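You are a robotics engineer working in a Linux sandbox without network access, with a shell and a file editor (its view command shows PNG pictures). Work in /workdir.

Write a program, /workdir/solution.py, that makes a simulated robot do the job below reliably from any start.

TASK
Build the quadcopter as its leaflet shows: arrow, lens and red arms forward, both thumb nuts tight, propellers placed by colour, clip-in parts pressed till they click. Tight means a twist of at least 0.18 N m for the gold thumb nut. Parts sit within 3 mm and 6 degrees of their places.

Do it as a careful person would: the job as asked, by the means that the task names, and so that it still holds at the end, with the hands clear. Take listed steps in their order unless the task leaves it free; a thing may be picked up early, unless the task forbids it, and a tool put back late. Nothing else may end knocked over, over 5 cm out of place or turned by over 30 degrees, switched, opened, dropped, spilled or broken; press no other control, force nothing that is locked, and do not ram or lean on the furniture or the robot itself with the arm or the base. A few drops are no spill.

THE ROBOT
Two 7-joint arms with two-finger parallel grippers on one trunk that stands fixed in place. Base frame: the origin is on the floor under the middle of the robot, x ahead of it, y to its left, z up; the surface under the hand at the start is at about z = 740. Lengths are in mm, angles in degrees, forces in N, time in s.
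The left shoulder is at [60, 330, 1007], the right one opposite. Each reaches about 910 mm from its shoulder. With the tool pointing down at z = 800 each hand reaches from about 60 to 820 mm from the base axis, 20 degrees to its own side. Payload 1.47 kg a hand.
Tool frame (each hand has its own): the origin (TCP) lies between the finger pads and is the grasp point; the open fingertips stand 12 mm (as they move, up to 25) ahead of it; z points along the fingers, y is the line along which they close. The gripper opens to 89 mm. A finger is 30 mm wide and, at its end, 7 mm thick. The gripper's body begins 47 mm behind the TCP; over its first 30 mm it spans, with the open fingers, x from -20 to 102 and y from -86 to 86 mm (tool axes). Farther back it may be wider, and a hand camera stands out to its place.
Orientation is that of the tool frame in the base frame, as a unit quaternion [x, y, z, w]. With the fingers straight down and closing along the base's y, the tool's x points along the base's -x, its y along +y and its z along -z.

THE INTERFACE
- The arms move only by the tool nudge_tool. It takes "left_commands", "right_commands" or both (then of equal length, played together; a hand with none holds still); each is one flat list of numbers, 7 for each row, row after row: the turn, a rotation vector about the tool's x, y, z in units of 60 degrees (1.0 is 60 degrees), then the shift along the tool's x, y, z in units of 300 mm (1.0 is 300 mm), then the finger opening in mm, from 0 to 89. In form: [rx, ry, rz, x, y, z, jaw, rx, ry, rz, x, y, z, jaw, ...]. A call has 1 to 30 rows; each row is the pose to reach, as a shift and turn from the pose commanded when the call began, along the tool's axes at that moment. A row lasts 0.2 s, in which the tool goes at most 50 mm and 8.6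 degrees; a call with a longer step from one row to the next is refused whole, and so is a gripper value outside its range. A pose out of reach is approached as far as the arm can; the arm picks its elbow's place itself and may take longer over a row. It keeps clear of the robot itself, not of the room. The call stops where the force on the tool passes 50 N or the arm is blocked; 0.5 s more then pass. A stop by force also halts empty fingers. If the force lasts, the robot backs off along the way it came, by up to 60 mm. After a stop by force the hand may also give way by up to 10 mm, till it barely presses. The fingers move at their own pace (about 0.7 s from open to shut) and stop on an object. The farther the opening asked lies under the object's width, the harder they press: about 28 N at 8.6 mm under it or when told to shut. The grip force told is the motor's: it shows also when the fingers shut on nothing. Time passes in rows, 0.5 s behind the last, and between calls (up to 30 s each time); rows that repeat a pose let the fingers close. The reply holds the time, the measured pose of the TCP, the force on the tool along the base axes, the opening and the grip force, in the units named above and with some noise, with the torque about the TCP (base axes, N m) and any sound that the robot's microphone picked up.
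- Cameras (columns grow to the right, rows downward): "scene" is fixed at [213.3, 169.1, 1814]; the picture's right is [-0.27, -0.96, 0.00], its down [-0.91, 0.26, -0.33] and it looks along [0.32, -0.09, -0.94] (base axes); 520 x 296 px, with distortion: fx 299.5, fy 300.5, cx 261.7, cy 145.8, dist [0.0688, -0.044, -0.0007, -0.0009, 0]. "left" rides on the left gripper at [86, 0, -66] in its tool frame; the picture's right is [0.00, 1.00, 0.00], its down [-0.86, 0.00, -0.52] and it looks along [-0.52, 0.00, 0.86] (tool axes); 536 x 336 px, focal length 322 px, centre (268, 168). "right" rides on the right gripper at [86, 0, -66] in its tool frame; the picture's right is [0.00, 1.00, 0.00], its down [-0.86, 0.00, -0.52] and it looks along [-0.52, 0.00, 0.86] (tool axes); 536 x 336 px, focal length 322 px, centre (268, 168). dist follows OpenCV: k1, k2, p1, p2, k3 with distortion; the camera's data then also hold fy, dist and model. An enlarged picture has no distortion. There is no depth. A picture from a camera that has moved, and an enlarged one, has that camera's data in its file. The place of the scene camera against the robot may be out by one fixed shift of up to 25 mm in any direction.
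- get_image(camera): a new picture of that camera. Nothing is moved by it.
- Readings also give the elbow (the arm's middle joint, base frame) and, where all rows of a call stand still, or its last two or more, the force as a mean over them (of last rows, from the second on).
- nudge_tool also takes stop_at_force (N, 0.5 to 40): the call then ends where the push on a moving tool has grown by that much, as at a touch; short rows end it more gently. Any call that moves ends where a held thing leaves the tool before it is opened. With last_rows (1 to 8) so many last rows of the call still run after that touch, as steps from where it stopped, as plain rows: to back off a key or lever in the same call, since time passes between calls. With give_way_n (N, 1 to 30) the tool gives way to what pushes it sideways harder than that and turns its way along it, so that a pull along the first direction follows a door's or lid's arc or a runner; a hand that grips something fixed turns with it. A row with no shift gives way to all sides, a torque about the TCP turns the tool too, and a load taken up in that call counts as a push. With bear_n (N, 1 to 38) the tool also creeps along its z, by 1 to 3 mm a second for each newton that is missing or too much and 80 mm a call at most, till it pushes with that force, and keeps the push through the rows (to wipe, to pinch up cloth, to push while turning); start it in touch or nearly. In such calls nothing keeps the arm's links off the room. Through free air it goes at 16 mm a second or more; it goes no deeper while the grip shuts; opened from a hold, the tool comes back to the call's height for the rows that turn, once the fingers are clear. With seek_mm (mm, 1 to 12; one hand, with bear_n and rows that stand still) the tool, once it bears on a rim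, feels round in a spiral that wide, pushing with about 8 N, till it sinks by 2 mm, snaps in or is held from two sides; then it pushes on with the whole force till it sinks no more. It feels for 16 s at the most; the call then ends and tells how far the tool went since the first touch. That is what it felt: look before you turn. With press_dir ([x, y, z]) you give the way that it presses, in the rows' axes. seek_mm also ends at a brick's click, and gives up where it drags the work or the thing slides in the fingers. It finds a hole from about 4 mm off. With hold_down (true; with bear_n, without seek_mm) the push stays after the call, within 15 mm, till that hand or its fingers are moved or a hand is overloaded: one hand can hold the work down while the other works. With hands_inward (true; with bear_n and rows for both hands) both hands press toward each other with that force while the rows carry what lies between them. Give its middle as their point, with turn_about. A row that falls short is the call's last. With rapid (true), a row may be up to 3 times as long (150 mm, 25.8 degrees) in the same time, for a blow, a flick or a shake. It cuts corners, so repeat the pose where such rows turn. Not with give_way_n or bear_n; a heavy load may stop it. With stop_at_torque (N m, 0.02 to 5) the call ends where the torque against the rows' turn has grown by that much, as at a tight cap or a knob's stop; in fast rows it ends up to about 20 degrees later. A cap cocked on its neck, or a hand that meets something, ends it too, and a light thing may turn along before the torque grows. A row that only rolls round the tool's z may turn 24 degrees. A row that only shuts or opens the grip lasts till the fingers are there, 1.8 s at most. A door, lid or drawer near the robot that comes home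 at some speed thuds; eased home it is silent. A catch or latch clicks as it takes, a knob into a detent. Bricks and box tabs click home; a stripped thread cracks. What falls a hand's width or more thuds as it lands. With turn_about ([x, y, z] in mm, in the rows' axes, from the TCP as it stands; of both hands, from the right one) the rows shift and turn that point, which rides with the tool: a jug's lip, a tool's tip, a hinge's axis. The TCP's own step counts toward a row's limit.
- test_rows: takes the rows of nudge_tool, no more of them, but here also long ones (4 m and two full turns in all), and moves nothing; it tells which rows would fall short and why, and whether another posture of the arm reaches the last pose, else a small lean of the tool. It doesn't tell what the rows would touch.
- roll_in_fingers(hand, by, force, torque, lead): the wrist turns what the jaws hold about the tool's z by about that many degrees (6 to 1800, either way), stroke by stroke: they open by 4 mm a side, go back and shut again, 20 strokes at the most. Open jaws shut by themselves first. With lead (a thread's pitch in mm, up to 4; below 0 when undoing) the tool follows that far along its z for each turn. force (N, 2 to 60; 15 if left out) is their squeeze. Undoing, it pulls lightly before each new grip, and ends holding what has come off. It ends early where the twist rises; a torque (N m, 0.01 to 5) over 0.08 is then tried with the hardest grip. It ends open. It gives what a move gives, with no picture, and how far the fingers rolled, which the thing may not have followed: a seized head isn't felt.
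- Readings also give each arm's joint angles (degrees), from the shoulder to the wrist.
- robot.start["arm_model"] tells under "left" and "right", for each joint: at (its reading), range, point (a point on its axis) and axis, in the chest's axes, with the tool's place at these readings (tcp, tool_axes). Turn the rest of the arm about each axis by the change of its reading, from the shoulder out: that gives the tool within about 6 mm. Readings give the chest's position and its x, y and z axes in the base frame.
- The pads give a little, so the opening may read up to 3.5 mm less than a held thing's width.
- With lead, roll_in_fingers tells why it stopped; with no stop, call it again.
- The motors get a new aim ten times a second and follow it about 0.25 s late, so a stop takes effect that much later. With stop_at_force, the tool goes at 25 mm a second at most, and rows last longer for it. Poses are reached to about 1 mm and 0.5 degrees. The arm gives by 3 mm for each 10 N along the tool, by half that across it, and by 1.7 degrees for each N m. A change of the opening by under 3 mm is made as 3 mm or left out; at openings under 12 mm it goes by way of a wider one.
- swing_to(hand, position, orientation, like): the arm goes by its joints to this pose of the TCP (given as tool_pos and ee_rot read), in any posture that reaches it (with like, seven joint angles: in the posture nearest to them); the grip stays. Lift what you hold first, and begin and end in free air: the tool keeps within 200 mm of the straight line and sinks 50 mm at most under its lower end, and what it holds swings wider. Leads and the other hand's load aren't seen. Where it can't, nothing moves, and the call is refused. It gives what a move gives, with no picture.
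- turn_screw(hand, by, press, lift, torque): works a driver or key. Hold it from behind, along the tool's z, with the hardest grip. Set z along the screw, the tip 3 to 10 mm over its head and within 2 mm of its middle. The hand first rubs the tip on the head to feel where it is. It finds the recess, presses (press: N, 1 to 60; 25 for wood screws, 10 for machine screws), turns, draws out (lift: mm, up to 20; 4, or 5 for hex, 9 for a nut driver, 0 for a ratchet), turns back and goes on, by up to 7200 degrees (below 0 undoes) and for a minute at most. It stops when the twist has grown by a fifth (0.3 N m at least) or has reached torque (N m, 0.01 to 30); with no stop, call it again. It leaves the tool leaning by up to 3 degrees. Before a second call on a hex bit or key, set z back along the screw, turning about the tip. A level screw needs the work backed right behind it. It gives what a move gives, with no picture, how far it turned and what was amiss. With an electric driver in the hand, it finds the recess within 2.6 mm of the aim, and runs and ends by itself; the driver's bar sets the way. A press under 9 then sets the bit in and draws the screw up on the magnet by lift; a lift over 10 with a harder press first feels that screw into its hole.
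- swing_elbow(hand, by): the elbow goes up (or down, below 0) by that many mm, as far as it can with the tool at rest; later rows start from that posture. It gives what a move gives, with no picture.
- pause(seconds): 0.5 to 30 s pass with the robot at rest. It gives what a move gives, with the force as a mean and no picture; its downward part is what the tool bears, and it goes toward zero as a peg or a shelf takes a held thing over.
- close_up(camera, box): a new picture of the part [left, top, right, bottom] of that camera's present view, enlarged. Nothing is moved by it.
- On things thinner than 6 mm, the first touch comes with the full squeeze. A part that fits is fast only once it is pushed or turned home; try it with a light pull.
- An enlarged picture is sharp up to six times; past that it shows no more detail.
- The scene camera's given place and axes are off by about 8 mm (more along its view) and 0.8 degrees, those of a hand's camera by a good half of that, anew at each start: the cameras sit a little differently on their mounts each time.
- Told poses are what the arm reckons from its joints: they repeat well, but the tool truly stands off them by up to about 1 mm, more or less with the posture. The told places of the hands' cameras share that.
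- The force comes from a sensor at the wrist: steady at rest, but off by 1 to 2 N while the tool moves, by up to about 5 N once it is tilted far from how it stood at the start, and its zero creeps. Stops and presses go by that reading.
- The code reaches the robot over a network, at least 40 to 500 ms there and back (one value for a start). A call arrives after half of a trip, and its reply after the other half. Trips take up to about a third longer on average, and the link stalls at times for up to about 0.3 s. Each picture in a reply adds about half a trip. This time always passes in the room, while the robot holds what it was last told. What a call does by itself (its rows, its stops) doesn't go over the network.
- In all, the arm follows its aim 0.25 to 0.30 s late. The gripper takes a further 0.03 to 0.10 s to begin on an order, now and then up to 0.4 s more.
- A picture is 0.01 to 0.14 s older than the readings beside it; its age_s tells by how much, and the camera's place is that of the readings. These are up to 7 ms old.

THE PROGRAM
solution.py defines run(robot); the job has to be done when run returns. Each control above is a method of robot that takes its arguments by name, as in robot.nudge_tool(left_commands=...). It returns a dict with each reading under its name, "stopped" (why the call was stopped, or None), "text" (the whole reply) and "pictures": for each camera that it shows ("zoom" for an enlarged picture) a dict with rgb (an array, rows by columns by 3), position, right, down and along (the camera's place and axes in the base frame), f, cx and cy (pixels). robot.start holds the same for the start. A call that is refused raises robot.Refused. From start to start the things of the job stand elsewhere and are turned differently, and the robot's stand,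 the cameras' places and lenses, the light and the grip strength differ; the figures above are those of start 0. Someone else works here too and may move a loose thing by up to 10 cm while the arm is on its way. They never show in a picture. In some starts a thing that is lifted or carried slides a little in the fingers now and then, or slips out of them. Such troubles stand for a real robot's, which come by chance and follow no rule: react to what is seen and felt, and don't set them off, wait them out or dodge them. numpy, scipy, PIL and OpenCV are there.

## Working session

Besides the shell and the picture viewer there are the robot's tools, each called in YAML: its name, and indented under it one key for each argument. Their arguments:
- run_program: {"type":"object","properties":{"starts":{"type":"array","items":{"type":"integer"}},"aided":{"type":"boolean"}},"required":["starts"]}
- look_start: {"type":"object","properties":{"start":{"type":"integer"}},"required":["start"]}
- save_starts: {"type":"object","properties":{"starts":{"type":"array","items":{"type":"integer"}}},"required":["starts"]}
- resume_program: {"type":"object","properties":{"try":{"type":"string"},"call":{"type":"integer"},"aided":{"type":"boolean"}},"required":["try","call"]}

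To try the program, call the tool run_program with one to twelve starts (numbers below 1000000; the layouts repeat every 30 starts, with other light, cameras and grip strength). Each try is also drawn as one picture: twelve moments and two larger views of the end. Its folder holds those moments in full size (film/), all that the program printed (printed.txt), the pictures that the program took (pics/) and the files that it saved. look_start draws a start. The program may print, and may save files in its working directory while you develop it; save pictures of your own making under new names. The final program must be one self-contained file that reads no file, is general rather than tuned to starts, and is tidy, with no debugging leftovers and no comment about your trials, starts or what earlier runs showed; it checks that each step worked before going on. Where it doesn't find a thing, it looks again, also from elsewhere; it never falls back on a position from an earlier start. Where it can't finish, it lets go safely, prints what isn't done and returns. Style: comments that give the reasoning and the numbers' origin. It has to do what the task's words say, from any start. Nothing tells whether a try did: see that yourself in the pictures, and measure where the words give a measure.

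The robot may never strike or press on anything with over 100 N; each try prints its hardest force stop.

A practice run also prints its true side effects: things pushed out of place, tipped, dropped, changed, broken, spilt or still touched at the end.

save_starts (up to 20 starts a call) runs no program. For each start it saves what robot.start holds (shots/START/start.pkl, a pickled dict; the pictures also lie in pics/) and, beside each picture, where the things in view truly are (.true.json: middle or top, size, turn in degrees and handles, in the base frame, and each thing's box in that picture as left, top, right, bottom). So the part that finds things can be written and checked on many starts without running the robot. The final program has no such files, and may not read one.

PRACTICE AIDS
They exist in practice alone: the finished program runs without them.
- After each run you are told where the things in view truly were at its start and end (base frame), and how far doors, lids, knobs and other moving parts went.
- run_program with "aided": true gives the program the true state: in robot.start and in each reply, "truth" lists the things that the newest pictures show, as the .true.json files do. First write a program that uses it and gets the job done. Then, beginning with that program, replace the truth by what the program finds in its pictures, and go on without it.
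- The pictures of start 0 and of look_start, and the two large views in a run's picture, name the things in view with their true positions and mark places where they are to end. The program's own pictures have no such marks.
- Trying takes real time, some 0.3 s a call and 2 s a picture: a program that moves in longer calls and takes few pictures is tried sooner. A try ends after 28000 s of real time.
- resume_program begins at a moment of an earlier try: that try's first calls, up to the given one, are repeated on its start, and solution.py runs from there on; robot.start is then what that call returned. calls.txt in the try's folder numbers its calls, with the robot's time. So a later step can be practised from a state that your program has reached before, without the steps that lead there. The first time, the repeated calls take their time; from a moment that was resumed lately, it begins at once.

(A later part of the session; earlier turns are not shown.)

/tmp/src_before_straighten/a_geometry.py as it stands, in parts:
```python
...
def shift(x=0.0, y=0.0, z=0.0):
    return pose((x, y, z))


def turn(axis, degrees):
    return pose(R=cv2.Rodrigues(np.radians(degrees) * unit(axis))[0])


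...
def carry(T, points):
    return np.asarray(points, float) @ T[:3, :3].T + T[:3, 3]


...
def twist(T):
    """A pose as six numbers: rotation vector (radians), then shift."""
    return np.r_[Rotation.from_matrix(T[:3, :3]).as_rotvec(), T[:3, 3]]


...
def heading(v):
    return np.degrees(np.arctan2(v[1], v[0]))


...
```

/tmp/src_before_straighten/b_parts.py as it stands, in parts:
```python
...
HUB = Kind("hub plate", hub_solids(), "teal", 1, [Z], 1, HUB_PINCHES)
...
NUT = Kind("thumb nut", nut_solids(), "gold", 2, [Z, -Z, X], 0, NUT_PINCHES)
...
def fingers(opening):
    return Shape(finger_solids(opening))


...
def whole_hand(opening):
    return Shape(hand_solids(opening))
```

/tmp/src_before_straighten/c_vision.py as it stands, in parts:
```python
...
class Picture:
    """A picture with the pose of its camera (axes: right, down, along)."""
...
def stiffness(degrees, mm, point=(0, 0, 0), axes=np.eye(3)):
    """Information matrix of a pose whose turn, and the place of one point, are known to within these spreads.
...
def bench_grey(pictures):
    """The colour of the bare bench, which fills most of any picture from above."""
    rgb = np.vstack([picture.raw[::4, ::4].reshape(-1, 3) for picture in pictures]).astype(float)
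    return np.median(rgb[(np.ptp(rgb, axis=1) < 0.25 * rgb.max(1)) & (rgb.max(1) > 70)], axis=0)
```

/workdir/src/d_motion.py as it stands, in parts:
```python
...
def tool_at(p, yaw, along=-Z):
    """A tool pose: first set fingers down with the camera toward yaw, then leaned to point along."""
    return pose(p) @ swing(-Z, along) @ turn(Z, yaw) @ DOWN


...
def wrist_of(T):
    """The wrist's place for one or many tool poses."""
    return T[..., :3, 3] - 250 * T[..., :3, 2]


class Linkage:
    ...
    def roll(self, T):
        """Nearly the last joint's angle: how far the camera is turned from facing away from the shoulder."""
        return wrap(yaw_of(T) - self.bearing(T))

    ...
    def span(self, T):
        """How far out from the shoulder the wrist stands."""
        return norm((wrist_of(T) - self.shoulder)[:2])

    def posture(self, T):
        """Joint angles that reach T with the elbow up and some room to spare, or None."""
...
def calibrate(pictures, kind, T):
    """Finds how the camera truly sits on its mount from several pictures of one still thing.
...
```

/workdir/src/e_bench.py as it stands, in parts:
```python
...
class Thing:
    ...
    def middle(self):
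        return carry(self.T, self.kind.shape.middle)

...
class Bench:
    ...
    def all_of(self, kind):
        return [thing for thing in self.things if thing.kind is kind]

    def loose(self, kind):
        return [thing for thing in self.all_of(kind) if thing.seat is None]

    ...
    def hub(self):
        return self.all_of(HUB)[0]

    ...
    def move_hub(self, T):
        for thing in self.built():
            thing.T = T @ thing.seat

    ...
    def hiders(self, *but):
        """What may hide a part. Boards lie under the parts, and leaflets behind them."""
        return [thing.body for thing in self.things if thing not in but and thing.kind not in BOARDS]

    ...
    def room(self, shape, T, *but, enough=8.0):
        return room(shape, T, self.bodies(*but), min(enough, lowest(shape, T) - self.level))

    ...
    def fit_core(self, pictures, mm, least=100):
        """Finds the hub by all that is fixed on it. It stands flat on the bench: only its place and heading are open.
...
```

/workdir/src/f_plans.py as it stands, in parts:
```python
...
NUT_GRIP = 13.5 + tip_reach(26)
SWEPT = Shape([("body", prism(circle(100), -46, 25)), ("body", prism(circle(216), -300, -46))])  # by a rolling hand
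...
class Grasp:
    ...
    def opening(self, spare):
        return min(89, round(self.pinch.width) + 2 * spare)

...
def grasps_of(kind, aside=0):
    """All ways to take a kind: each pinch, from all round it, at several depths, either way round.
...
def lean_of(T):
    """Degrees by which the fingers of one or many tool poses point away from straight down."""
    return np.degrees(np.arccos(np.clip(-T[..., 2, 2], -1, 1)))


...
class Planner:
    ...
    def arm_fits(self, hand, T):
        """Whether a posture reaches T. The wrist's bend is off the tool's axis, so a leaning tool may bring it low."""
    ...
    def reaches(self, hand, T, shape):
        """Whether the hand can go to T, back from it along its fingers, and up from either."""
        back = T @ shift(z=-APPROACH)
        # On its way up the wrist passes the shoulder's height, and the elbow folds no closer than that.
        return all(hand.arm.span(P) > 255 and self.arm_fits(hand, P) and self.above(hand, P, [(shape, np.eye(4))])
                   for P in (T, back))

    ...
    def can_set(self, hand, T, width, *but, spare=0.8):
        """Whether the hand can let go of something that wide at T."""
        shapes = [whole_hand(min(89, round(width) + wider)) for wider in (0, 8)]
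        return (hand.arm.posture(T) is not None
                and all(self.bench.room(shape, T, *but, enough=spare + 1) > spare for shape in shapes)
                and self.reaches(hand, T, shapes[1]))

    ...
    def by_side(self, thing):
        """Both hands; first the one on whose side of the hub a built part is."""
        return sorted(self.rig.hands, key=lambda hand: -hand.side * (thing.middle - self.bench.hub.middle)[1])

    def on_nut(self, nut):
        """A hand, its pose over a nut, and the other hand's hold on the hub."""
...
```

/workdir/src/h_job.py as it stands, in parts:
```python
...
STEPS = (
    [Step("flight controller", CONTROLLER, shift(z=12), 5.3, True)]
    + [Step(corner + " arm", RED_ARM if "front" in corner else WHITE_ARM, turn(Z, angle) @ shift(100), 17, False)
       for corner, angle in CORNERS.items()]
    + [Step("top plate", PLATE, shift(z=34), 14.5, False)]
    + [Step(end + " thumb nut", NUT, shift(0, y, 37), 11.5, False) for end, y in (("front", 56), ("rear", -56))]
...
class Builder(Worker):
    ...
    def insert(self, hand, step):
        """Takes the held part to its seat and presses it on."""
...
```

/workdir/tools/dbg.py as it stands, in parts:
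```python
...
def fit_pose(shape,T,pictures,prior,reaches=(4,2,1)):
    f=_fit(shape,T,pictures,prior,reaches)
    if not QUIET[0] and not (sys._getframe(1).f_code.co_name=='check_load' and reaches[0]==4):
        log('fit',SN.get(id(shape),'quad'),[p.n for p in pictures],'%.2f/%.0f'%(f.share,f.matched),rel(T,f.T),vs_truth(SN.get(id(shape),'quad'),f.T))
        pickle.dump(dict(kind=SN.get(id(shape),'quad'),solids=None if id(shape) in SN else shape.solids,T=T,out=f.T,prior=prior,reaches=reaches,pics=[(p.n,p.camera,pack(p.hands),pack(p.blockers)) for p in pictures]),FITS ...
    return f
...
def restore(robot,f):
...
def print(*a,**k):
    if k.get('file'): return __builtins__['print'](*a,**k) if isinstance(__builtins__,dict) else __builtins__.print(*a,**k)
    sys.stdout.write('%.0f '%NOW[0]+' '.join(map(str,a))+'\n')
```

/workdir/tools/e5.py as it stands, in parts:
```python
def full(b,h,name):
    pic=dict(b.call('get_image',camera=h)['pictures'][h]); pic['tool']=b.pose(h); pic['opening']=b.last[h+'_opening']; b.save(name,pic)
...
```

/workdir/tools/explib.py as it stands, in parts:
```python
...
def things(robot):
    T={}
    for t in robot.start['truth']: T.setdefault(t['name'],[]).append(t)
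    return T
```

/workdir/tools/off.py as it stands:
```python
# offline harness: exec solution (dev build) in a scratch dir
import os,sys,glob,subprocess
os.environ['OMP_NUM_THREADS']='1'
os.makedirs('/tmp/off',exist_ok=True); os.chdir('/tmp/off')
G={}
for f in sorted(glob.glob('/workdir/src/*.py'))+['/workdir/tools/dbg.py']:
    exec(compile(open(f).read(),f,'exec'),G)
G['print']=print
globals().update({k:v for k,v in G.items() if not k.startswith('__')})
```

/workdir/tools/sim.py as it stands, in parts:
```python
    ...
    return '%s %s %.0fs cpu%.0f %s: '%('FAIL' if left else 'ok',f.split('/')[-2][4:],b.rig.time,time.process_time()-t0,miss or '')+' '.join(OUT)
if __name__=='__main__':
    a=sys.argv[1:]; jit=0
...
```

```bash
cd /workdir; for f in $(cat /tmp/snaps.txt); do n=${f#runs/*_start}; n=${n%%/*}; echo -n "$((n%30)):$f "; done; echo; grep -n "def restore" -A25 tools/dbg.py; cat > /tmp/t_hold.py <<'EOF'
import sys; sys.path.insert(0,'/workdir/tools')
from off import *
import time
snap={int(f.split('start')[1].split('/')[0])%30:f.strip() for f in open('/tmp/snaps.txt')}
def setup(layout,x,y,yaw,upto=8,bare=False):
    b=restore(None,'/workdir/'+snap[layout]); bench=b.bench
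    T=shift(x,y,bench.level)@turn(Z,yaw); bench.move_hub(T)
    for step in STEPS[:upto]:
        for t in bench.loose(step.kind)[:1]: bench.things.remove(t)
        t=Thing(step.kind,T@step.seats[0]); t.step,t.home,t.seat=step,step.seats[0],step.seats[0]; t.fast=True; bench.things.append(t)
    if bare: bench.things=[t for t in bench.things if t.kind is HUB or t.step]
    return b
if __name__=='__main__':
    b=setup(1,362,-61.5,166); p=b.planner
    for nut in b.bench.all_of(NUT):
        if nut.step:
            h,over,hold=p.on_nut(nut); T=b.bench.hub.T@hold.T
            print(nut.step.name,nut.middle.round(),'turner',h.name,'natural',p.by_side(nut)[0].name,'lean',lean_of(T).round(),'wrist',wrist_of(T).round())
    nut=[n for n in b.bench.all_of(NUT) if n.step and 'rear' in n.step.name][0]
    L,R=b.rig.hands; hub=b.bench.hub
    over=tool_at(carry(nut.T,(0,0,NUT_GRIP)),heading(nut.middle-L.shoulder)); print('reach',p.reaches(L,over,whole_hand(40)))
    for g in grasps_of(HUB)[0]:
        T=hub.T@g.T
        if g.pinch.middle[1]>0 and lean_of(T)<62 and g.fits and room(whole_hand(g.opening(6)),T,[(SWEPT,over)],12)>10:
            print('lean %.0f roll %.0f span %.0f %.0f'%(lean_of(T),R.roll(T),R.arm.span(T),R.arm.span(T@shift(z=-80))),R.arm.posture(T) is not None,p.arm_fits(R,T),round(b.bench.room(whole_hand(g.opening(2)+8),T,hub),1),[p.can_set(R,T@shift(z=-k),g.opening(2),hub,spare=1.5) for k in (0,25)])
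EOF
python3 /tmp/t_hold.py
```

```text
9:runs/017_start69/s_hub_35.pkl 11:runs/018_start101/s_hub_35.pkl 25:runs/018_start115/s_hub_60.pkl 0:runs/018_start90/s_hub_60.pkl 2:runs/018_start92/s_hub_35.pkl 3:runs/018_start93/s_hub_60.pkl 7:runs/018_start97/s_hub_83.pkl 12:runs/020_start102/s_hub_60.pkl 16:runs/020_start106/s_hub_35.pkl 5:runs/020_start125/s_hub_35.pkl 18:runs/020_start138/s_hub_35.pkl 1:runs/021_start121/s_hub_35.pkl 4:runs/021_start124/s_hub_60.pkl 6:runs/021_start126/s_hub_35.pkl 8:runs/021_start128/s_hub_35.pkl 10:runs/021_start130/s_hub_35.pkl 13:runs/021_start133/s_hub_35.pkl 14:runs/021_start134/s_hub_60.pkl 15:runs/021_start135/s_hub_35.pkl 17:runs/021_start137/s_hub_60.pkl 19:runs/021_start139/s_hub_35.pkl 20:runs/021_start140/s_hub_60.pkl 21:runs/021_start141/s_hub_35.pkl 22:runs/022_start142/s_hub_60.pkl 23:runs/022_start143/s_hub_35.pkl 24:runs/022_start144/s_hub_35.pkl 26:runs/022_start146/s_hub_35.pkl 27:runs/022_start147/s_hub_35.pkl 28:runs/022_start148/s_hub_35.pkl 29:runs/022_start149/s_hub_35.pkl 
120:def restore(robot,f):
121-    st=pickle.load(open(f,'rb')); b=Builder(Fake(robot,st['start'])); NOW[1]=st['calls']; b.rig.clicks=st.get('clicks',0); b.ready=True
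122-    if robot is not None: b.rig.call('pause',seconds=.5)
123-    for h in b.rig.hands: h.correction,h.grey,h.parked=st['hands'][h.name]; h.jaw=h.opening
124-    b.bench.level=st['level']; b.bench.leaflets=[(Shape(s),np.eye(4)) for s in st['leaflets']]
125-    b.bench.edge=st.get('edge',200); b.bench.foreign=st.get('foreign',np.zeros((1,2)))
126-    b.bench.kept_free=[(KN[n].shape,T) for n,T in st['kept']]
127-    for n,d in st['things']:
128-        t=Thing(KN[n],None); t.__dict__.update(d); t.step=None if t.step is None else STEPS[t.step]; t.seat=np.eye(4) if n=='hub plate' else t.seat; t.home=d.get('home',t.seat); b.bench.things.append(t)
129-    return b
130-_mount=Builder.mount
131-def mount(self,step):
132-    snapshot(self,'s%02d_%d'%(STEPS.index(step),NOW[1])); return _mount(self,step)
133-Builder.mount=mount
134-_settle=Builder.settle_hub
135-def settle(self):
136-    snapshot(self,'s_hub_%d'%NOW[1]); return _settle(self)
137-Builder.settle_hub=settle
138-_again=Builder.look_again
139-def again(self):
140-    snapshot(self,'s_look_%d'%NOW[1]); return _again(self)
141-Builder.look_again=again
142-def print(*a,**k):
143-    if k.get('file'): return __builtins__['print'](*a,**k) if isinstance(__builtins__,dict) else __builtins__.print(*a,**k)
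144-    sys.stdout.write('%.0f '%NOW[0]+' '.join(map(str,a))+'\n')
front thumb nut [ 348. -116.  787.] turner right natural right lean 23.0 wrist [ 408.  121. 1001.]
rear thumb nut [376.  -7. 787.] turner right natural left lean 23.0 wrist [ 316. -246. 1001.]
reach True
lean 60 roll -93 span 228 235 True True -45.1 [False, False]
lean 60 roll 87 span 228 235 False False -2.5 [False, False]
lean 60 roll -92 span 228 236 True True -43.3 [False, False]
lean 60 roll 88 span 228 236 False False -0.8 [False, False]
lean 60 roll -91 span 228 237 True True -41.9 [False, False]
lean 60 roll 89 span 228 237 False False 0.6 [False, False]
lean 60 roll -91 span 228 237 True True -40.8 [False, False]
lean 60 roll 89 span 228 237 False False 1.7 [False, False]
lean 60 roll -91 span 228 238 True True -40.1 [False, False]
lean 60 roll 89 span 228 238 False False 2.5 [False, False]
lean 53 roll -98 span 230 230 True True -30.0 [False, False]
lean 53 roll 82 span 230 230 True True -2.0 [False, False]
lean 53 roll -97 span 230 231 True True -27.9 [False, False]
lean 53 roll 83 span 230 231 True True 0.2 [False, False]
lean 53 roll -97 span 230 231 True True -26.2 [False, False]
lean 53 roll 83 span 230 231 True True 1.9 [False, False]
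lean 53 roll -96 span 229 231 True True -24.8 [False, False]
lean 53 roll 84 span 229 231 True True 3.2 [False, False]
lean 53 roll -96 span 229 231 True True -23.9 [False, False]
lean 53 roll 84 span 229 231 True True 4.1 [False, False]
lean 45 roll -104 span 235 228 True True -14.6 [False, False]
lean 45 roll -103 span 234 228 True True -12.1 [False, False]
lean 45 roll -103 span 234 228 True True -10.1 [False, False]
lean 45 roll 77 span 234 228 True True 2.9 [False, False]
lean 45 roll -102 span 233 228 True True -8.6 [False, False]
lean 45 roll 78 span 233 228 True True 4.5 [False, False]
lean 45 roll -102 span 233 228 True True -7.5 [False, False]
lean 45 roll 78 span 233 228 True True 5.6 [False, False]
lean 38 roll -110 span 243 231 True True -1.2 [False, False]
lean 38 roll -110 span 242 230 True True 1.5 [False, False]
lean 38 roll -109 span 242 230 True True 3.8 [False, False]
lean 38 roll -109 span 241 230 True True 5.5 [False, False]
lean 38 roll -109 span 241 230 True True 6.7 [False, False]
lean 30 roll -116 span 255 240 True True -1.1 [False, False]
lean 30 roll -116 span 254 239 True True 1.9 [False, False]
lean 30 roll -116 span 253 239 True True 4.3 [False, False]
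lean 30 roll -116 span 253 238 True True 6.2 [False, False]
lean 30 roll -115 span 253 238 True True 7.5 [False, False]
lean 23 roll -123 span 271 255 True True -1.2 [False, True]
lean 23 roll -122 span 270 255 True True 2.1 [False, False]
lean 23 roll -122 span 269 254 True True 4.6 [True, False]
lean 23 roll -122 span 269 254 True True 6.7 [True, False]
lean 23 roll -122 span 269 254 True True 8.0 [True, False]
```

```bash
cd /workdir; cat runs/039_start244/printed.txt; awk '{n=$4; gsub("nudge_tool","n",n); gsub("swing_to","S",n); gsub("get_image","I",n); gsub("close_up","Z",n); if (n=="I"||n=="Z") printf "%s%s ", n,$1; else if (n=="roll_in_fingers") printf "\nROLL%s ", $1; else printf "%s", n}' runs/039_start244/calls.txt; echo; ls runs/039_start244/pics | grep png | tr '\n' ' ' | sed 's/.png//g'
```

```text
Trouble: the hub plate no longer lies as it did.
Trouble: the hub plate no longer lies as it did.
Trouble: the hub plate no longer lies as it did.
Trouble: the fingers didn't close on the thumb nut as they should.
Trouble: the hub plate no longer lies as it did.
Trouble: the hub plate no longer lies as it did.
The quadcopter is built.
SSI3 SI5 SI7 SSI10 SI12 SI14 SZ16 SZ18 SZ20 SZ22 SZ24 SSZ27 SI29 SZ31 SZ33 SZ35 SI37 SI39 SI41 SI43 SI45 SI47 SSI50 SI52 SI54 SI56 SI58 SI60 SSnI64 nnnnI69 SnnnnnSZ77 SSZ80 SZ82 SnZ85 nnnnZ90 SnI93 nnnnnnnnI102 nnnnnnnnI111 nnnnnnnnnnnI123 nnnnnnnnnnnnnnnSSZ141 SZ143 SnI146 nnnnI151 SnI154 nnnnnnnnnnI165 SZ167 SZ169 SnI172 nnnnI177 SnI180 nnnnnnnnnnI191 SZ193 SZ195 SnI198 nnnnI203 SnI206 nnnnnnnnnnnnI219 SZ221 SZ223 SnI226 nnnnI231 SnI234 nnnnnnnnnnnI246 SZ248 SZ250 SnZ253 nnnnZ258 SnI261 nnnnnnnnnnI272 SSI275 SI277 SZ279 SZ281 SnZ284 nnnnZ289 SnI292 nnnnnnnnI301 SnSnZ306 nnZ309 n
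ROLL311 
ROLL312 
ROLL313 nnnnnSSI321 SI323 SnSnZ328 nnSSI333 SI335 SI337 SSI340 SI342 SI344 SI346 SI348 SnSnZ353 nnnSnZ359 nnnnnnnnnSSI371 SI373 SnSnZ378 nnSSI383 SI385 SI387 SSI390 SI392 SI394 SI396 SI398 SnSnZ403 nSnSZ408 SZ410 SnZ413 nnnnnSSI421 SI423 SI425 SSI428 SI430 SI432 SZ434 SZ436 SnZ439 nnnnZ444 SnI447 nnnnnnnnI456 SSnSnZ462 nnZ465 n
ROLL467 
ROLL468 
ROLL469 nnnnnSSSI478 SI480 SSnSnZ486 nnnSnZ492 nnnnnnnnnSSSI505 SI507 SSnSnZ513 nnnSnZ519 nnnnnnnnnSSSI532 SI534 SnSnZ539 nnSSI544 SI546 SI548 SSI551 SI553 SI555 SI557 SI559 SnSnZ564 nnSSI569 SI571 SI573 SSI576 SI578 SI580 SI582 SI584 SnSnZ589 nnnSnZ595 nnnnnnnnnSSI607 SI609 SnSnZ614 nnnSnZ620 nnnnnnnnnSSI632 SI634 SnSnZ639 nnnSnZ645 nnnnnnnnnSSI657 SI659 SZ661 SZ663 SSnZ667 nnnnZ672 SnnnnnSSZ681 SZ683 SnZ686 nnnnZ691 SnI694 nnnnnnnnnnnnnnSSZ711 SZ713 SSnZ717 nnnnZ722 SSnI726 nnnnnnnnnnnnSSZ741 SZ743 SnZ746 nnnnZ751 SnI754 nnnnnnnnnnnnnnnSSZ772 SZ774 SnI777 nnnnI782 SSnI786 nnnnnnnnnnnnSSZ801 SZ803 SnZ806 nnnnI811 SnI814 nnnnnnnnnnnnnnnnSZ832 SZ834 SnZ837 nnnnI842 SnI845 nnnnnnnnnnnnnnSZ861 SZ863 SnZ866 nnnnI871 SnI874 nnnnnnnnnnnnnSI889 SI891 S
000_left 000_right 000_scene 004_left 006_left 008_left 012_right 015_right 017_right 020_zoom 022_zoom 024_zoom 027_zoom 029_zoom 033_zoom 036_left 038_zoom 041_zoom 043_zoom 046_left 048_left 051_left 053_left 055_left 058_left 061_right 064_right 066_right 069_right 071_right 073_right 078_left 084_left 094_zoom 098_zoom 100_zoom 103_zoom 109_zoom 112_right 122_right 132_right 146_right 166_zoom 168_zoom 171_left 177_left 180_left 192_left 194_zoom 196_zoom 200_left 205_left 208_left 220_left 223_zoom 225_zoom 228_left 233_left 237_left 251_left 253_zoom 255_zoom 258_left 264_left 267_left 280_left 282_zoom 284_zoom 287_zoom 292_zoom 296_left 307_left 311_right 313_right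 315_zoom 317_zoom 320_zoom 326_zoom 329_right 338_right 344_zoom 347_zoom 362_right 364_right 369_zoom 375_left 377_left 379_left 382_right 384_right 386_right 388_right 390_right 395_zoom 402_zoom 414_right 416_right 422_zoom 427_left 429_left 431_left 434_right 436_right 438_right 440_right 442_right 448_zoom 453_zoom 455_zoom 458_zoom 466_left 468_left 470_left 474_right 476_right 478_right 480_zoom 482_zoom 485_zoom 490_zoom 493_right 503_right 509_zoom 512_zoom 527_right 530_right 536_zoom 542_zoom 555_right 557_right 564_zoom 570_zoom 583_right 585_right 590_zoom 595_left 597_left 600_left 603_right 605_right 607_right 609_right 611_right 616_zoom 621_left 623_left 625_left 628_right 630_right 632_right 634_right 637_right 642_zoom 648_zoom 660_right 662_right 667_zoom 673_zoom 686_right 688_right 693_zoom 699_zoom 711_right 713_right 715_zoom 717_zoom 722_zoom 727_zoom 736_zoom 738_zoom 741_zoom 746_zoom 749_right 766_zoom 769_zoom 773_zoom 778_zoom 782_left 797_zoom 799_zoom 802_zoom 807_zoom 810_right 829_zoom 831_zoom 834_left 839_left 843_left 858_zoom 860_zoom 863_zoom 868_right 871_right 890_zoom 892_zoom 895_zoom 900_right 903_right 919_zoom 921_zoom 924_zoom 929_right 932_right 948_right 950_right 
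```

View /workdir/runs/039_start244/film.png

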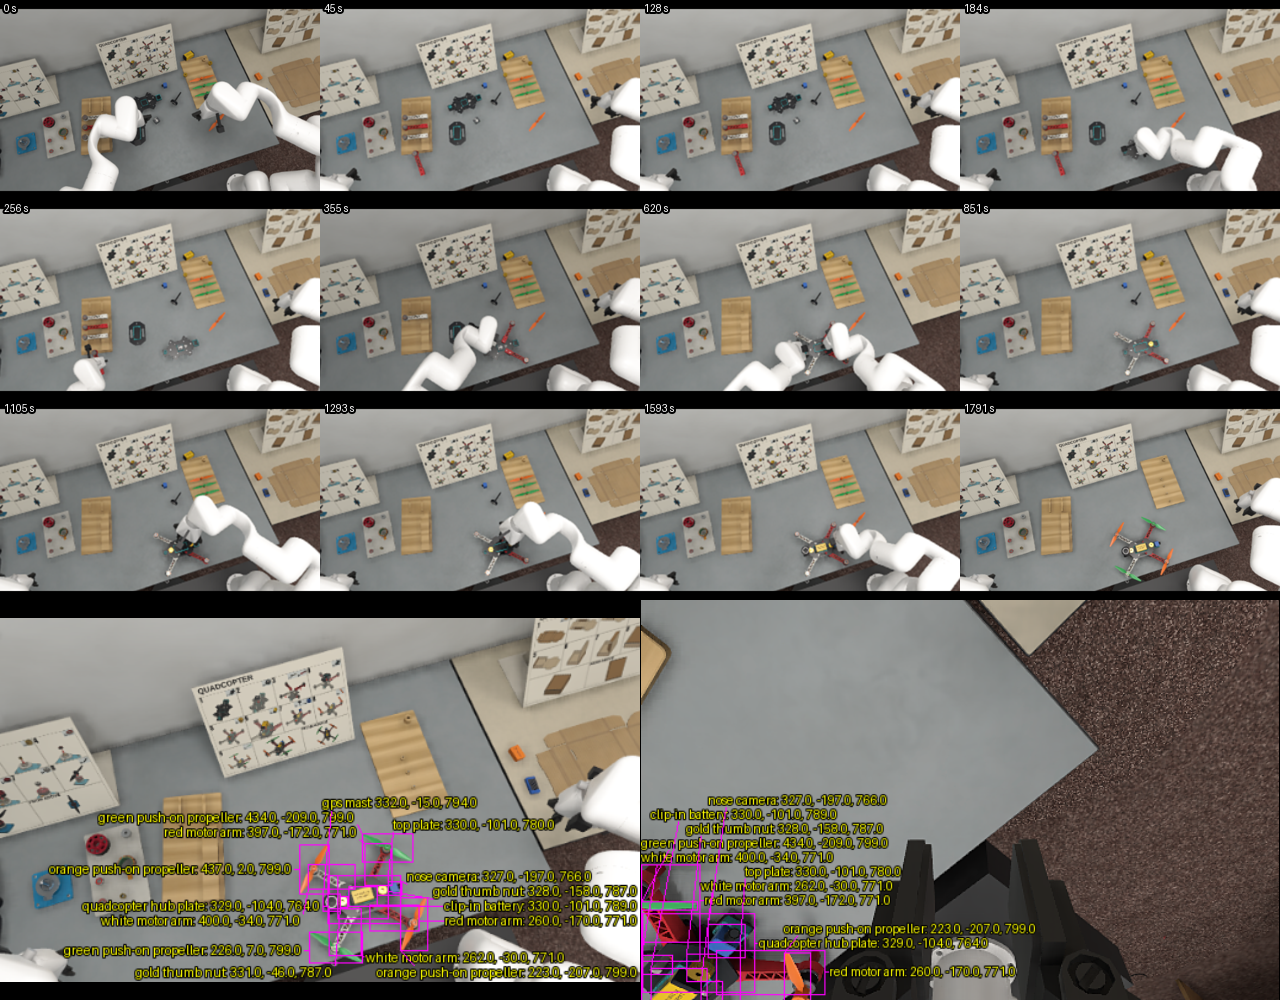

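```bash
cd /workdir; grep -n "def fit_core" -A42 src/e_bench.py; grep -n "def fit_mounted" -A22 src/e_bench.py; grep -n "def hiders" -A8 src/e_bench.py; grep -n "def move_hub" -A10 src/e_bench.py; for d in runs/038_start*; do echo "== $d"; grep -h -i "askew\|turn_back\|straight" $d/printed.txt | cut -c1-110 | awk '{printf "%s; ", $0}' | sed 's/askew//g' | cut -c1-1300; echo; done
```

```text
196:    def fit_core(self, pictures, mm, least=100):
197-        """Finds the hub by all that is fixed on it. It stands flat on the bench: only its place and heading are open.
198-
199-        Tells whether least mm of its outline were found; None if too little of it is in view to say.
200-        """
201-        kind, things = self.core()
202-        for picture in pictures:
203-            picture.blockers = self.hiders(*things)
204-        T = pose((*self.hub.T[:2, 3], self.level)) @ turn(Z, heading(self.hub.T[:3, 0]))
205-        fit = fit_pose(kind.shape, T, pictures, stiffness((0.25, 0.25, mm), (mm, mm, 0.8)), (2 * mm, mm, 1, 0.7))
206-        if fit.share > 0.35 and fit.matched > least:
207-            self.move_hub(fit.T)
208-            return True
209-        return False if fit.expected > least / 0.35 else None
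210-
211-    def fit_mounted(self, thing, pictures):
212-        """Measures one built part by itself: the top plate has 0.5 mm of play, and an arm 3 degrees."""
213-        for picture in pictures:
214-            picture.blockers = self.hiders(thing)
215-        turns, mm = (2, 1.5) if thing.kind in ARMS else (0.6, 0.7)
216-        prior = stiffness((0.3, 0.3, turns), (mm, mm, 0.3), thing.anchor)
217-        fit = fit_pose(thing.kind.shape, thing.T, pictures, prior, (4 * mm, 2 * mm, 1, 0.7))
218-        if fit.share > 0.35 and thing.kind is HUB:
219-            self.move_hub(fit.T)
220-        elif fit.share > 0.35:
221-            thing.T, thing.seat = fit.T, inv(self.hub.T) @ fit.T
222-        return fit.share > 0.35
223-
224-    def refresh(self, pictures):
225-        """Forgets the loose things that no longer lie as they did, and finds the hub if that has moved."""
226-        def showing(thing):
227-            near = sorted(pictures, key=lambda picture: norm(picture.project(thing.middle)[0] - picture.centre))
228-            return [picture for picture in near[:3] if picture.shows(picture.project(thing.middle)[0], 5)]
229-
230-        views = self.all_of(HUB) and showing(self.hub)
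231-        if views and not self.fit_core(views, 3):
232-            views[0].blockers, kind = [], self.core()[0]
233-            fit = recognise(kind, views[:1], self.hub.middle, 130, self.level, [Z])
234-            if fit and fit.share > 0.35:
235-                self.move_hub(fit.T)
236-                self.fit_core(showing(self.hub), 3)
237-        for thing in [thing for kind in PARTS for thing in self.loose(kind) if not self.perched(thing)]:
238-            views = showing(thing)
211:    def fit_mounted(self, thing, pictures):
212-        """Measures one built part by itself: the top plate has 0.5 mm of play, and an arm 3 degrees."""
213-        for picture in pictures:
214-            picture.blockers = self.hiders(thing)
215-        turns, mm = (2, 1.5) if thing.kind in ARMS else (0.6, 0.7)
216-        prior = stiffness((0.3, 0.3, turns), (mm, mm, 0.3), thing.anchor)
217-        fit = fit_pose(thing.kind.shape, thing.T, pictures, prior, (4 * mm, 2 * mm, 1, 0.7))
218-        if fit.share > 0.35 and thing.kind is HUB:
219-            self.move_hub(fit.T)
220-        elif fit.share > 0.35:
221-            thing.T, thing.seat = fit.T, inv(self.hub.T) @ fit.T
222-        return fit.share > 0.35
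223-
224-    def refresh(self, pictures):
225-        """Forgets the loose things that no longer lie as they did, and finds the hub if that has moved."""
226-        def showing(thing):
227-            near = sorted(pictures, key=lambda picture: norm(picture.project(thing.middle)[0] - picture.centre))
228-            return [picture for picture in near[:3] if picture.shows(picture.project(thing.middle)[0], 5)]
229-
230-        views = self.all_of(HUB) and showing(self.hub)
231-        if views and not self.fit_core(views, 3):
232-            views[0].blockers, kind = [], self.core()[0]
233-            fit = recognise(kind, views[:1], self.hub.middle, 130, self.level, [Z])
83:    def hiders(self, *but):
84-        """What may hide a part. Boards lie under the parts, and leaflets behind them."""
85-        return [thing.body for thing in self.things if thing not in but and thing.kind not in BOARDS]
86-
87-    def behind(self, shape, T):
88-        """The room left between a shape and the leaflets or the wall, which are too high to pass over."""
89-        return room(shape, T, self.leaflets, min(8.0, WALL - carry(T, shape.points)[:, 0].max()))
90-
91-    def room(self, shape, T, *but, enough=8.0):
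67:    def move_hub(self, T):
68-        for thing in self.built():
69-            thing.T = T @ thing.seat
70-
71-    def perched(self, thing):
72-        """Whether a loose part lies on the quadcopter or against it."""
73-        return thing.seat is None and room(*thing.body, [other.body for other in self.built()]) < 3
74-
75-    def neighbours(self, thing):
76-        """The loose parts within a hand's width of this one, nearest first."""
77-        gaps = {other: room(*thing.body, [other.body], 70) for kind in PARTS for other in self.loose(kind) if other is not thing}
== runs/038_start226

== runs/038_start227

== runs/038_start228

== runs/038_start229

== runs/038_start230

== runs/038_start231

== runs/038_start232

== runs/038_start233

== runs/038_start234

== runs/038_start236

== runs/038_start254

== runs/038_start265
```

```bash
cd /workdir; cat > /tmp/pm.py <<'EOF'
import sys,glob,os,cv2,numpy as np
d=glob.glob('/workdir/runs/%s'%sys.argv[1].replace('_','_start'))[0]
calls=[l.split()[0] for l in open(d+'/calls.txt') if 'get_image' in l or 'close_up' in l]
pics=[p for p in sorted(glob.glob(d+'/pics/*.png')) if not os.path.basename(p).startswith('000')]
print(len(calls),len(pics)); m=dict(zip(calls,pics))
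if __name__=='__main__':
    ims=[cv2.resize(cv2.imread(m[c]),(536,336)) for c in sys.argv[2:]]; print([os.path.basename(m[c]) for c in sys.argv[2:]])
    while len(ims)%3: ims.append(ims[0]*0)
    cv2.imwrite('/workdir/view/m.png',np.vstack([np.hstack(ims[i:i+3]) for i in range(0,len(ims),3)]))
EOF
python3 /tmp/pm.py 039_244 328 353 378 403 539 564 589 889 891
```

```text
202 202
['369_zoom.png', '395_zoom.png', '422_zoom.png', '448_zoom.png', '590_zoom.png', '616_zoom.png', '642_zoom.png', '948_right.png', '950_right.png']
```

View /workdir/view/m.png

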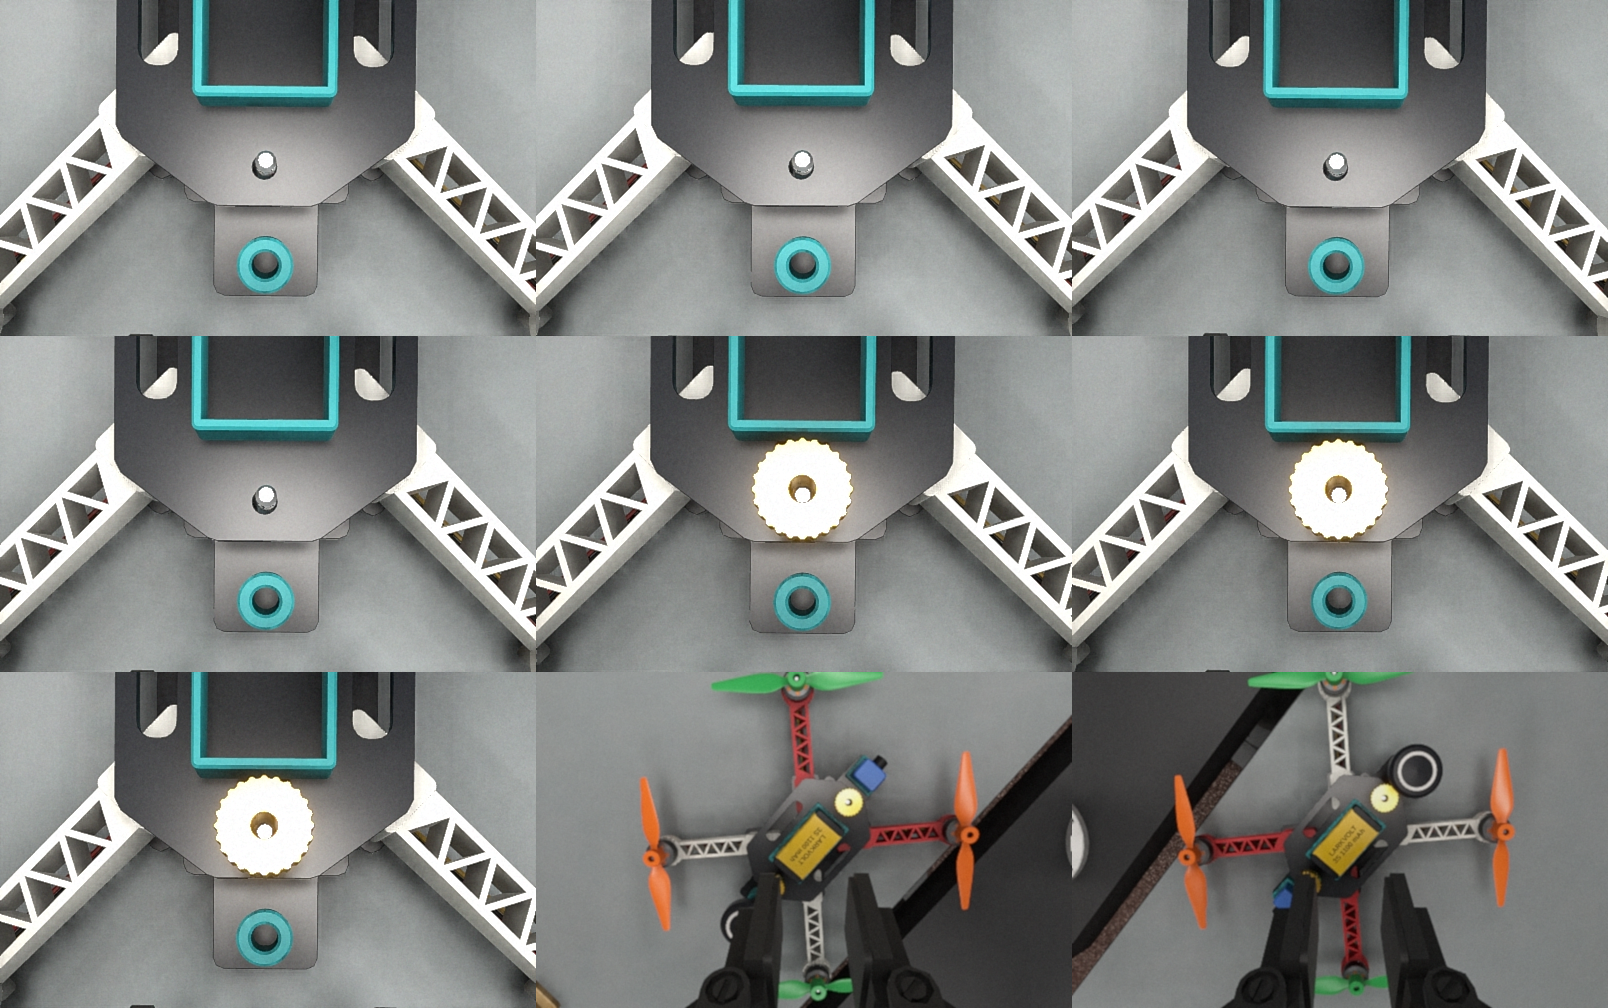

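```bash
cd /workdir; cat tools/lg.sh; grep -n "askew\|turn_back" tools/dbg.py; ls runs/038_start226 | head -30 | tr '\n' ' '; for d in runs/038_start*; do echo; echo "== $d"; cat $d/log*.txt 2>/dev/null | grep -h -i "askew\|turn_back\|tighten" | cut -c1-100 | head -3; done 2>&1 | head -20; grep -n "def core" -A14 src/e_bench.py; sed -n 1,60p tools/fg.py
```

```text
#!/bin/bash
# lg.sh RUN_START from to [width]: log lines between two robot times
d=$(ls -d /workdir/runs/${1/_/_start}); awk -v a=$2 -v b=$3 '$1+0>=a && $1+0<=b' $d/log.txt | sed 's/  */ /g; s/\[ /[/g; s/ \]/]/g' | cut -c1-${4:-200}
38:_askew=Builder.askew
39:def askew(self,arm,pictures):
40:    r=_askew(self,arm,pictures); log('ASKEW',arm.step.name,'%.1f'%r); return r
41:Builder.askew=askew
106:for n in ('locate','take','put_down','hand_over','insert','settle_hub','look_again','tighten','press_on','empty_hands','mount','get_to_know','straighten','grip','turn_back'):
calls.txt film film.png fits.pkl log.txt p001.pkl p002.pkl p003.pkl p004.pkl p005.pkl p006.pkl p007.pkl p008.pkl p009.pkl p010.pkl p011.pkl p012.pkl p013.pkl p014.pkl p015.pkl p016.pkl p017.pkl p018.pkl p019.pkl p020.pkl p021.pkl p022.pkl p023.pkl p024.pkl p025.pkl 
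== runs/038_start226
 406  ASKEW front right arm -0.4
 406  ASKEW front left arm -0.5
 406  ASKEW rear left arm 1.4

== runs/038_start227
 360  ASKEW front right arm 0.0
 360  ASKEW front left arm -0.2
 360  ASKEW rear left arm -0.0

== runs/038_start228
 554  ASKEW front right arm -0.4
 554  ASKEW front left arm -1.0
 554  ASKEW rear left arm 0.6

== runs/038_start229
 335  ASKEW front right arm -0.5
 335  ASKEW front left arm -0.3
 335  ASKEW rear left arm 0.3
59:    def core(self):
60-        """The hub and what can't turn on it, as one kind, and the things that it is made of."""
61-        things = [thing for thing in self.built() if thing.kind not in ARMS + PROPELLERS + [NUT]]
62-        if things != self.assembled[1]:
63-            solids = [(colour, carry(thing.seat, points)) for thing in things for colour, points in thing.kind.shape.solids]
64-            self.assembled = Kind("quadcopter", solids, "teal", 1, [Z], 1), things
65-        return self.assembled
66-
67-    def move_hub(self, T):
68-        for thing in self.built():
69-            thing.T = T @ thing.seat
70-
71-    def perched(self, thing):
72-        """Whether a loose part lies on the quadcopter or against it."""
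73-        return thing.seat is None and room(*thing.body, [other.body for other in self.built()]) < 3
import sys; sys.path.insert(0,'/workdir/tools')
from off import *
def pic(run,n,b):
    d=pickle.load(open('%s/p%03d.pkl'%(run,n),'rb')); data=dict(d['data'],rgb=cv2.imdecode(np.frombuffer(d['jpg'],np.uint8),1))
    h=getattr(b.rig,d['hand']); p=Picture(data,h.correction,h.grey); p.n=n; p.hands=[(fingers(round(d['opening'])),p.tool)]; return p
if __name__=='__main__':
  ims=[]
  for f in sys.argv[1:]:
    f='/workdir/'+f; b=restore(None,f); run=os.path.dirname(f); P=[pic(run,n,b) for n in range(1,7)]
    b.bench.find_foreign(P); im=np.full((200,330,3),255,np.uint8); px=lambda p:(int(165-p[1]/5),int(200-p[0]/5))
    for p in b.bench.foreign: cv2.circle(im,px(p),0,(0,0,255),-1)
    site=b.planner.site(); site=b.bench.hub.T if site is None else site
    b.bench.kept_free=[(s.kind.shape,site@s.seats[0]) for s in STEPS]
    for s,T in b.bench.bodies()+b.bench.kept_free:
        for p in carry(T,s.probes): cv2.circle(im,px(p),0,(90,90,90),-1)
    n=[]
    for h in b.rig.hands:
        sp=b.planner.free_spots(h,RED_ARM); n.append(len(sp))
        for p in sp: cv2.circle(im,px(p),15,(0,160,0),1)
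    cv2.putText(im,run.split('start')[1]+str(n),(3,195),0,.45,(0,0,0)); im[:,-1]=0; im[-1]=0; ims.append(im)
  while len(ims)%5: ims.append(ims[0]*0)
  cv2.imwrite('/workdir/view/m.png',np.vstack([np.hstack(ims[i:i+5]) for i in range(0,len(ims),5)]))
```

```bash
cd /workdir; for d in runs/038_start*; do echo -n "${d#runs/038_start}: "; grep -h "ASKEW\|turn_back\|tighten\|straighten" $d/log.txt | awk '{ if ($2=="ASKEW") printf "%s ", $NF; else if ($0 ~ /turn_back/) printf "TB(%s) ", $NF; else if ($0 ~ /tighten/) printf "NUT "; else printf "| " }'; echo; done; cat > /tmp/t_glare.py <<'EOF'
import sys,json; sys.path.insert(0,'/workdir/tools'); sys.path.insert(0,'/tmp')
from off import *
from t_hold import setup
def load(f,corr=np.eye(4),grey=np.full(3,135.)):
    d=json.load(open(f[:-4]+'.json')); d=d.get('camera',d) if isinstance(d.get('camera'),dict) else d
    return Picture(dict(d,rgb=cv2.imread(f)[...,::-1].copy()),corr,grey)
if __name__=='__main__':
    P='/workdir/runs/039_start244/pics/'
    print(open(P+'369_zoom.json').read()[:500])
    grey=bench_grey([load(P+n+'.png') for n in ('004_left','006_left','008_left')])
    views=[load(P+n+'.png',grey=grey) for n in ('033_zoom','036_left','038_zoom','041_zoom','043_zoom')]
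    corr,T,n=calibrate(views,HUB,shift(650,15.5,740)@turn(Z,-176)); print(n,T[:3,3],twist(corr))
    for name,upto in (('369',7),('395',7),('422',7),('448',7),('590',8),('616',8),('642',8)):
        for dx in (0,2):
            b=setup(4,329.5+dx,-102,178.4,upto,True); bench=b.bench
            p=load(P+name+'_zoom.png',corr,grey); p.hands=[(fingers(50),p.tool)]; p.blockers=bench.hiders(bench.hub)
            f=fit_pose(HUB.shape,bench.hub.T,[p],stiffness(0.5,1),(3,2,1,0.7))
            ok=bench.fit_core([p],2)
            print(name,'hub only %.2f'%f.share,f.T[:3,3].round(1),'core',ok,bench.hub.T[:3,3].round(1),round(heading(bench.hub.T[:3,0]),2))
EOF
python3 /tmp/t_glare.py
```

```text
226: | -0.4 -0.5 1.4 -0.4 NUT | -0.9 1.0 1.9 -0.2 TB(#292) -0.7 1.0 0.8 -0.6 NUT | -0.7 1.1 0.9 -0.8 | -0.7 0.6 0.5 -1.2 
227: | 0.0 -0.2 -0.0 0.2 NUT | -1.2 0.5 -0.8 0.6 NUT | -1.0 1.1 -2.2 -0.9 | -1.1 0.8 -2.2 -0.9 
228: | -0.4 -1.0 0.6 0.0 NUT | -1.9 -2.8 -0.1 0.4 TB(#384) -1.8 -2.7 -0.5 0.2 TB(#409) -1.6 -0.2 0.1 -0.2 TB(#434) -1.2 -0.3 -0.8 -0.4 NUT | -0.5 -0.1 -0.1 -2.7 TB(#506) -0.4 0.1 0.1 -2.1 | -0.5 -0.1 -0.2 -2.2 
229: | -0.5 -0.3 0.3 0.5 NUT | 0.1 1.0 -1.0 -0.5 NUT | 0.7 1.4 -2.9 -2.3 TB(#366) 0.7 1.7 -2.7 -2.3 TB(#391) 0.6 1.4 -2.0 -2.7 TB(#416) 0.8 1.3 -2.1 -0.4 | 0.7 1.3 -2.2 -0.9 
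230: | -0.2 0.1 0.9 -0.6 NUT | -1.9 -1.0 0.6 0.9 TB(#324) -1.1 -0.9 -0.5 0.7 NUT | -1.2 -1.0 -0.4 -1.9 | -1.1 -0.6 -0.3 -1.9 
231: | -0.3 -0.7 0.2 0.3 NUT | -1.5 -2.9 0.6 1.0 TB(#264) -1.8 -2.0 0.8 0.1 TB(#289) -1.7 -0.4 -0.3 -0.4 TB(#314) -1.6 -0.4 -1.5 -1.0 TB(#339) -1.6 -0.4 -2.3 -1.4 TB(#364) -1.0 -0.3 1.4 -2.0 TB(#390) -0.9 -0.1 1.6 -0.9 TB(#415) -1.0 -0.0 -1.1 -0.6 NUT | -1.0 0.1 -1.0 0.2 | -1.0 -0.3 -1.4 -0.3 
232: | -1.3 0.1 0.5 0.4 NUT | -2.5 -2.1 -1.5 -0.8 TB(#417) -2.6 -1.9 -1.6 -0.5 TB(#442) -2.2 -2.0 -3.0 -1.8 TB(#467) -2.7 -2.5 2.5 -2.0 TB(#493) -0.3 -1.7 2.6 -2.3 TB(#519) -0.9 -2.4 -1.8 -2.6 TB(#545) -0.8 -2.3 -0.7 1.8 TB(#570) -0.3 -1.5 -1.5 1.9 TB(#596) -1.0 -2.3 -2.2 -0.5 TB(#622) -0.5 -0.5 -2.2 -0.3 TB(#648) -0.9 -1.1 1.7 0.4 NUT | -0.8 -0.8 2.3 2.7 TB(#720) -0.6 -0.9 2.4 1.5 TB(#745) -0.6 -0.8 2.2 1.4 | -0.3 -0.4 2.8 2.2 TB(#978) -0.3 -0.6 2.5 2.1 TB(#1003) -0.5 -0.7 1.7 2.1 
233: | 0.6 -0.3 -0.4 0.7 NUT | 1.1 0.2 -0.5 1.1 NUT | 1.0 0.2 0.5 1.8 | 0.8 0.1 0.3 1.4 
234: | 1.4 0.6 1.5 0.3 TB(#366) 1.8 0.9 -1.0 0.0 TB(#391) 1.1 1.1 -1.2 0.2 NUT | 2.4 1.6 -1.2 -0.4 TB(#464) 2.1 1.5 -1.8 -1.0 TB(#489) 1.7 1.7 -1.8 -1.0 TB(#514) 2.1 2.3 -0.9 -1.6 TB(#540) 1.6 1.1 -0.6 -1.3 TB(#566) 1.5 1.2 0.9 -0.1 NUT | 1.5 1.7 1.1 -0.2 | 1.5 1.2 0.5 -1.0 
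236: | 0.2 -0.2 0.7 0.1 NUT | -0.3 -0.1 -0.6 1.4 NUT | -0.6 0.0 -0.7 1.8 | -0.5 0.0 -0.3 1.5 
254: | -0.8 -0.6 0.2 -0.3 NUT | -2.6 -2.4 -0.0 -0.5 TB(#334) -2.6 -2.3 -0.2 -1.0 TB(#359) -2.5 -2.3 -0.6 -1.1 TB(#384) -0.2 -2.3 -0.4 -1.0 TB(#409) -0.1 -1.5 0.1 -0.3 TB(#434) -0.3 -0.7 0.1 -0.3 NUT | -1.2 -1.4 0.4 -0.2 | -0.8 -1.7 1.0 0.7 
265: | -0.9 0.1 2.0 -0.2 TB(#299) -1.1 0.2 1.1 -0.0 NUT | -2.9 -1.3 1.1 0.1 TB(#373) -2.0 -1.3 1.2 0.4 TB(#398) -1.4 -1.4 1.1 -0.1 NUT | -0.9 -1.4 1.4 -1.1 | -0.7 -1.0 1.6 -1.0 
{"position": [338.4, -17.9, 918.7], "right": [-0.9999, 0.0152, 0.0006], "down": [0.0153, 0.9997, 0.0161], "along": [-0.0003, 0.0161, -0.9999], "f": 449.0, "cx": 268.0, "cy": 234.5, "age_s": 0.018}Traceback (most recent call last):
  File "/tmp/t_glare.py", line 12, in <module>
    corr,T,n=calibrate(views,HUB,shift(650,15.5,740)@turn(Z,-176)); print(n,T[:3,3],twist(corr))
             ~~~~~~~~~^^^^^^^^^^^^^^^^^^^^^^^^^^^^^^^^^^^^^^^^^^^^
  File "/workdir/tools/dbg.py", line 85, in w
    if say and not QUIET[0]: say(a,r)
                             ~~~^^^^^
  File "/workdir/tools/dbg.py", line 89, in <lambda>
    calibrate=quiet(calibrate,lambda a,r:log('calibrate',[p.n for p in a[0]],rel(np.eye(4),r[0]),show(r[1]),r[2:]))
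                                                          ^^^
AttributeError: 'Picture' object has no attribute 'n'
```

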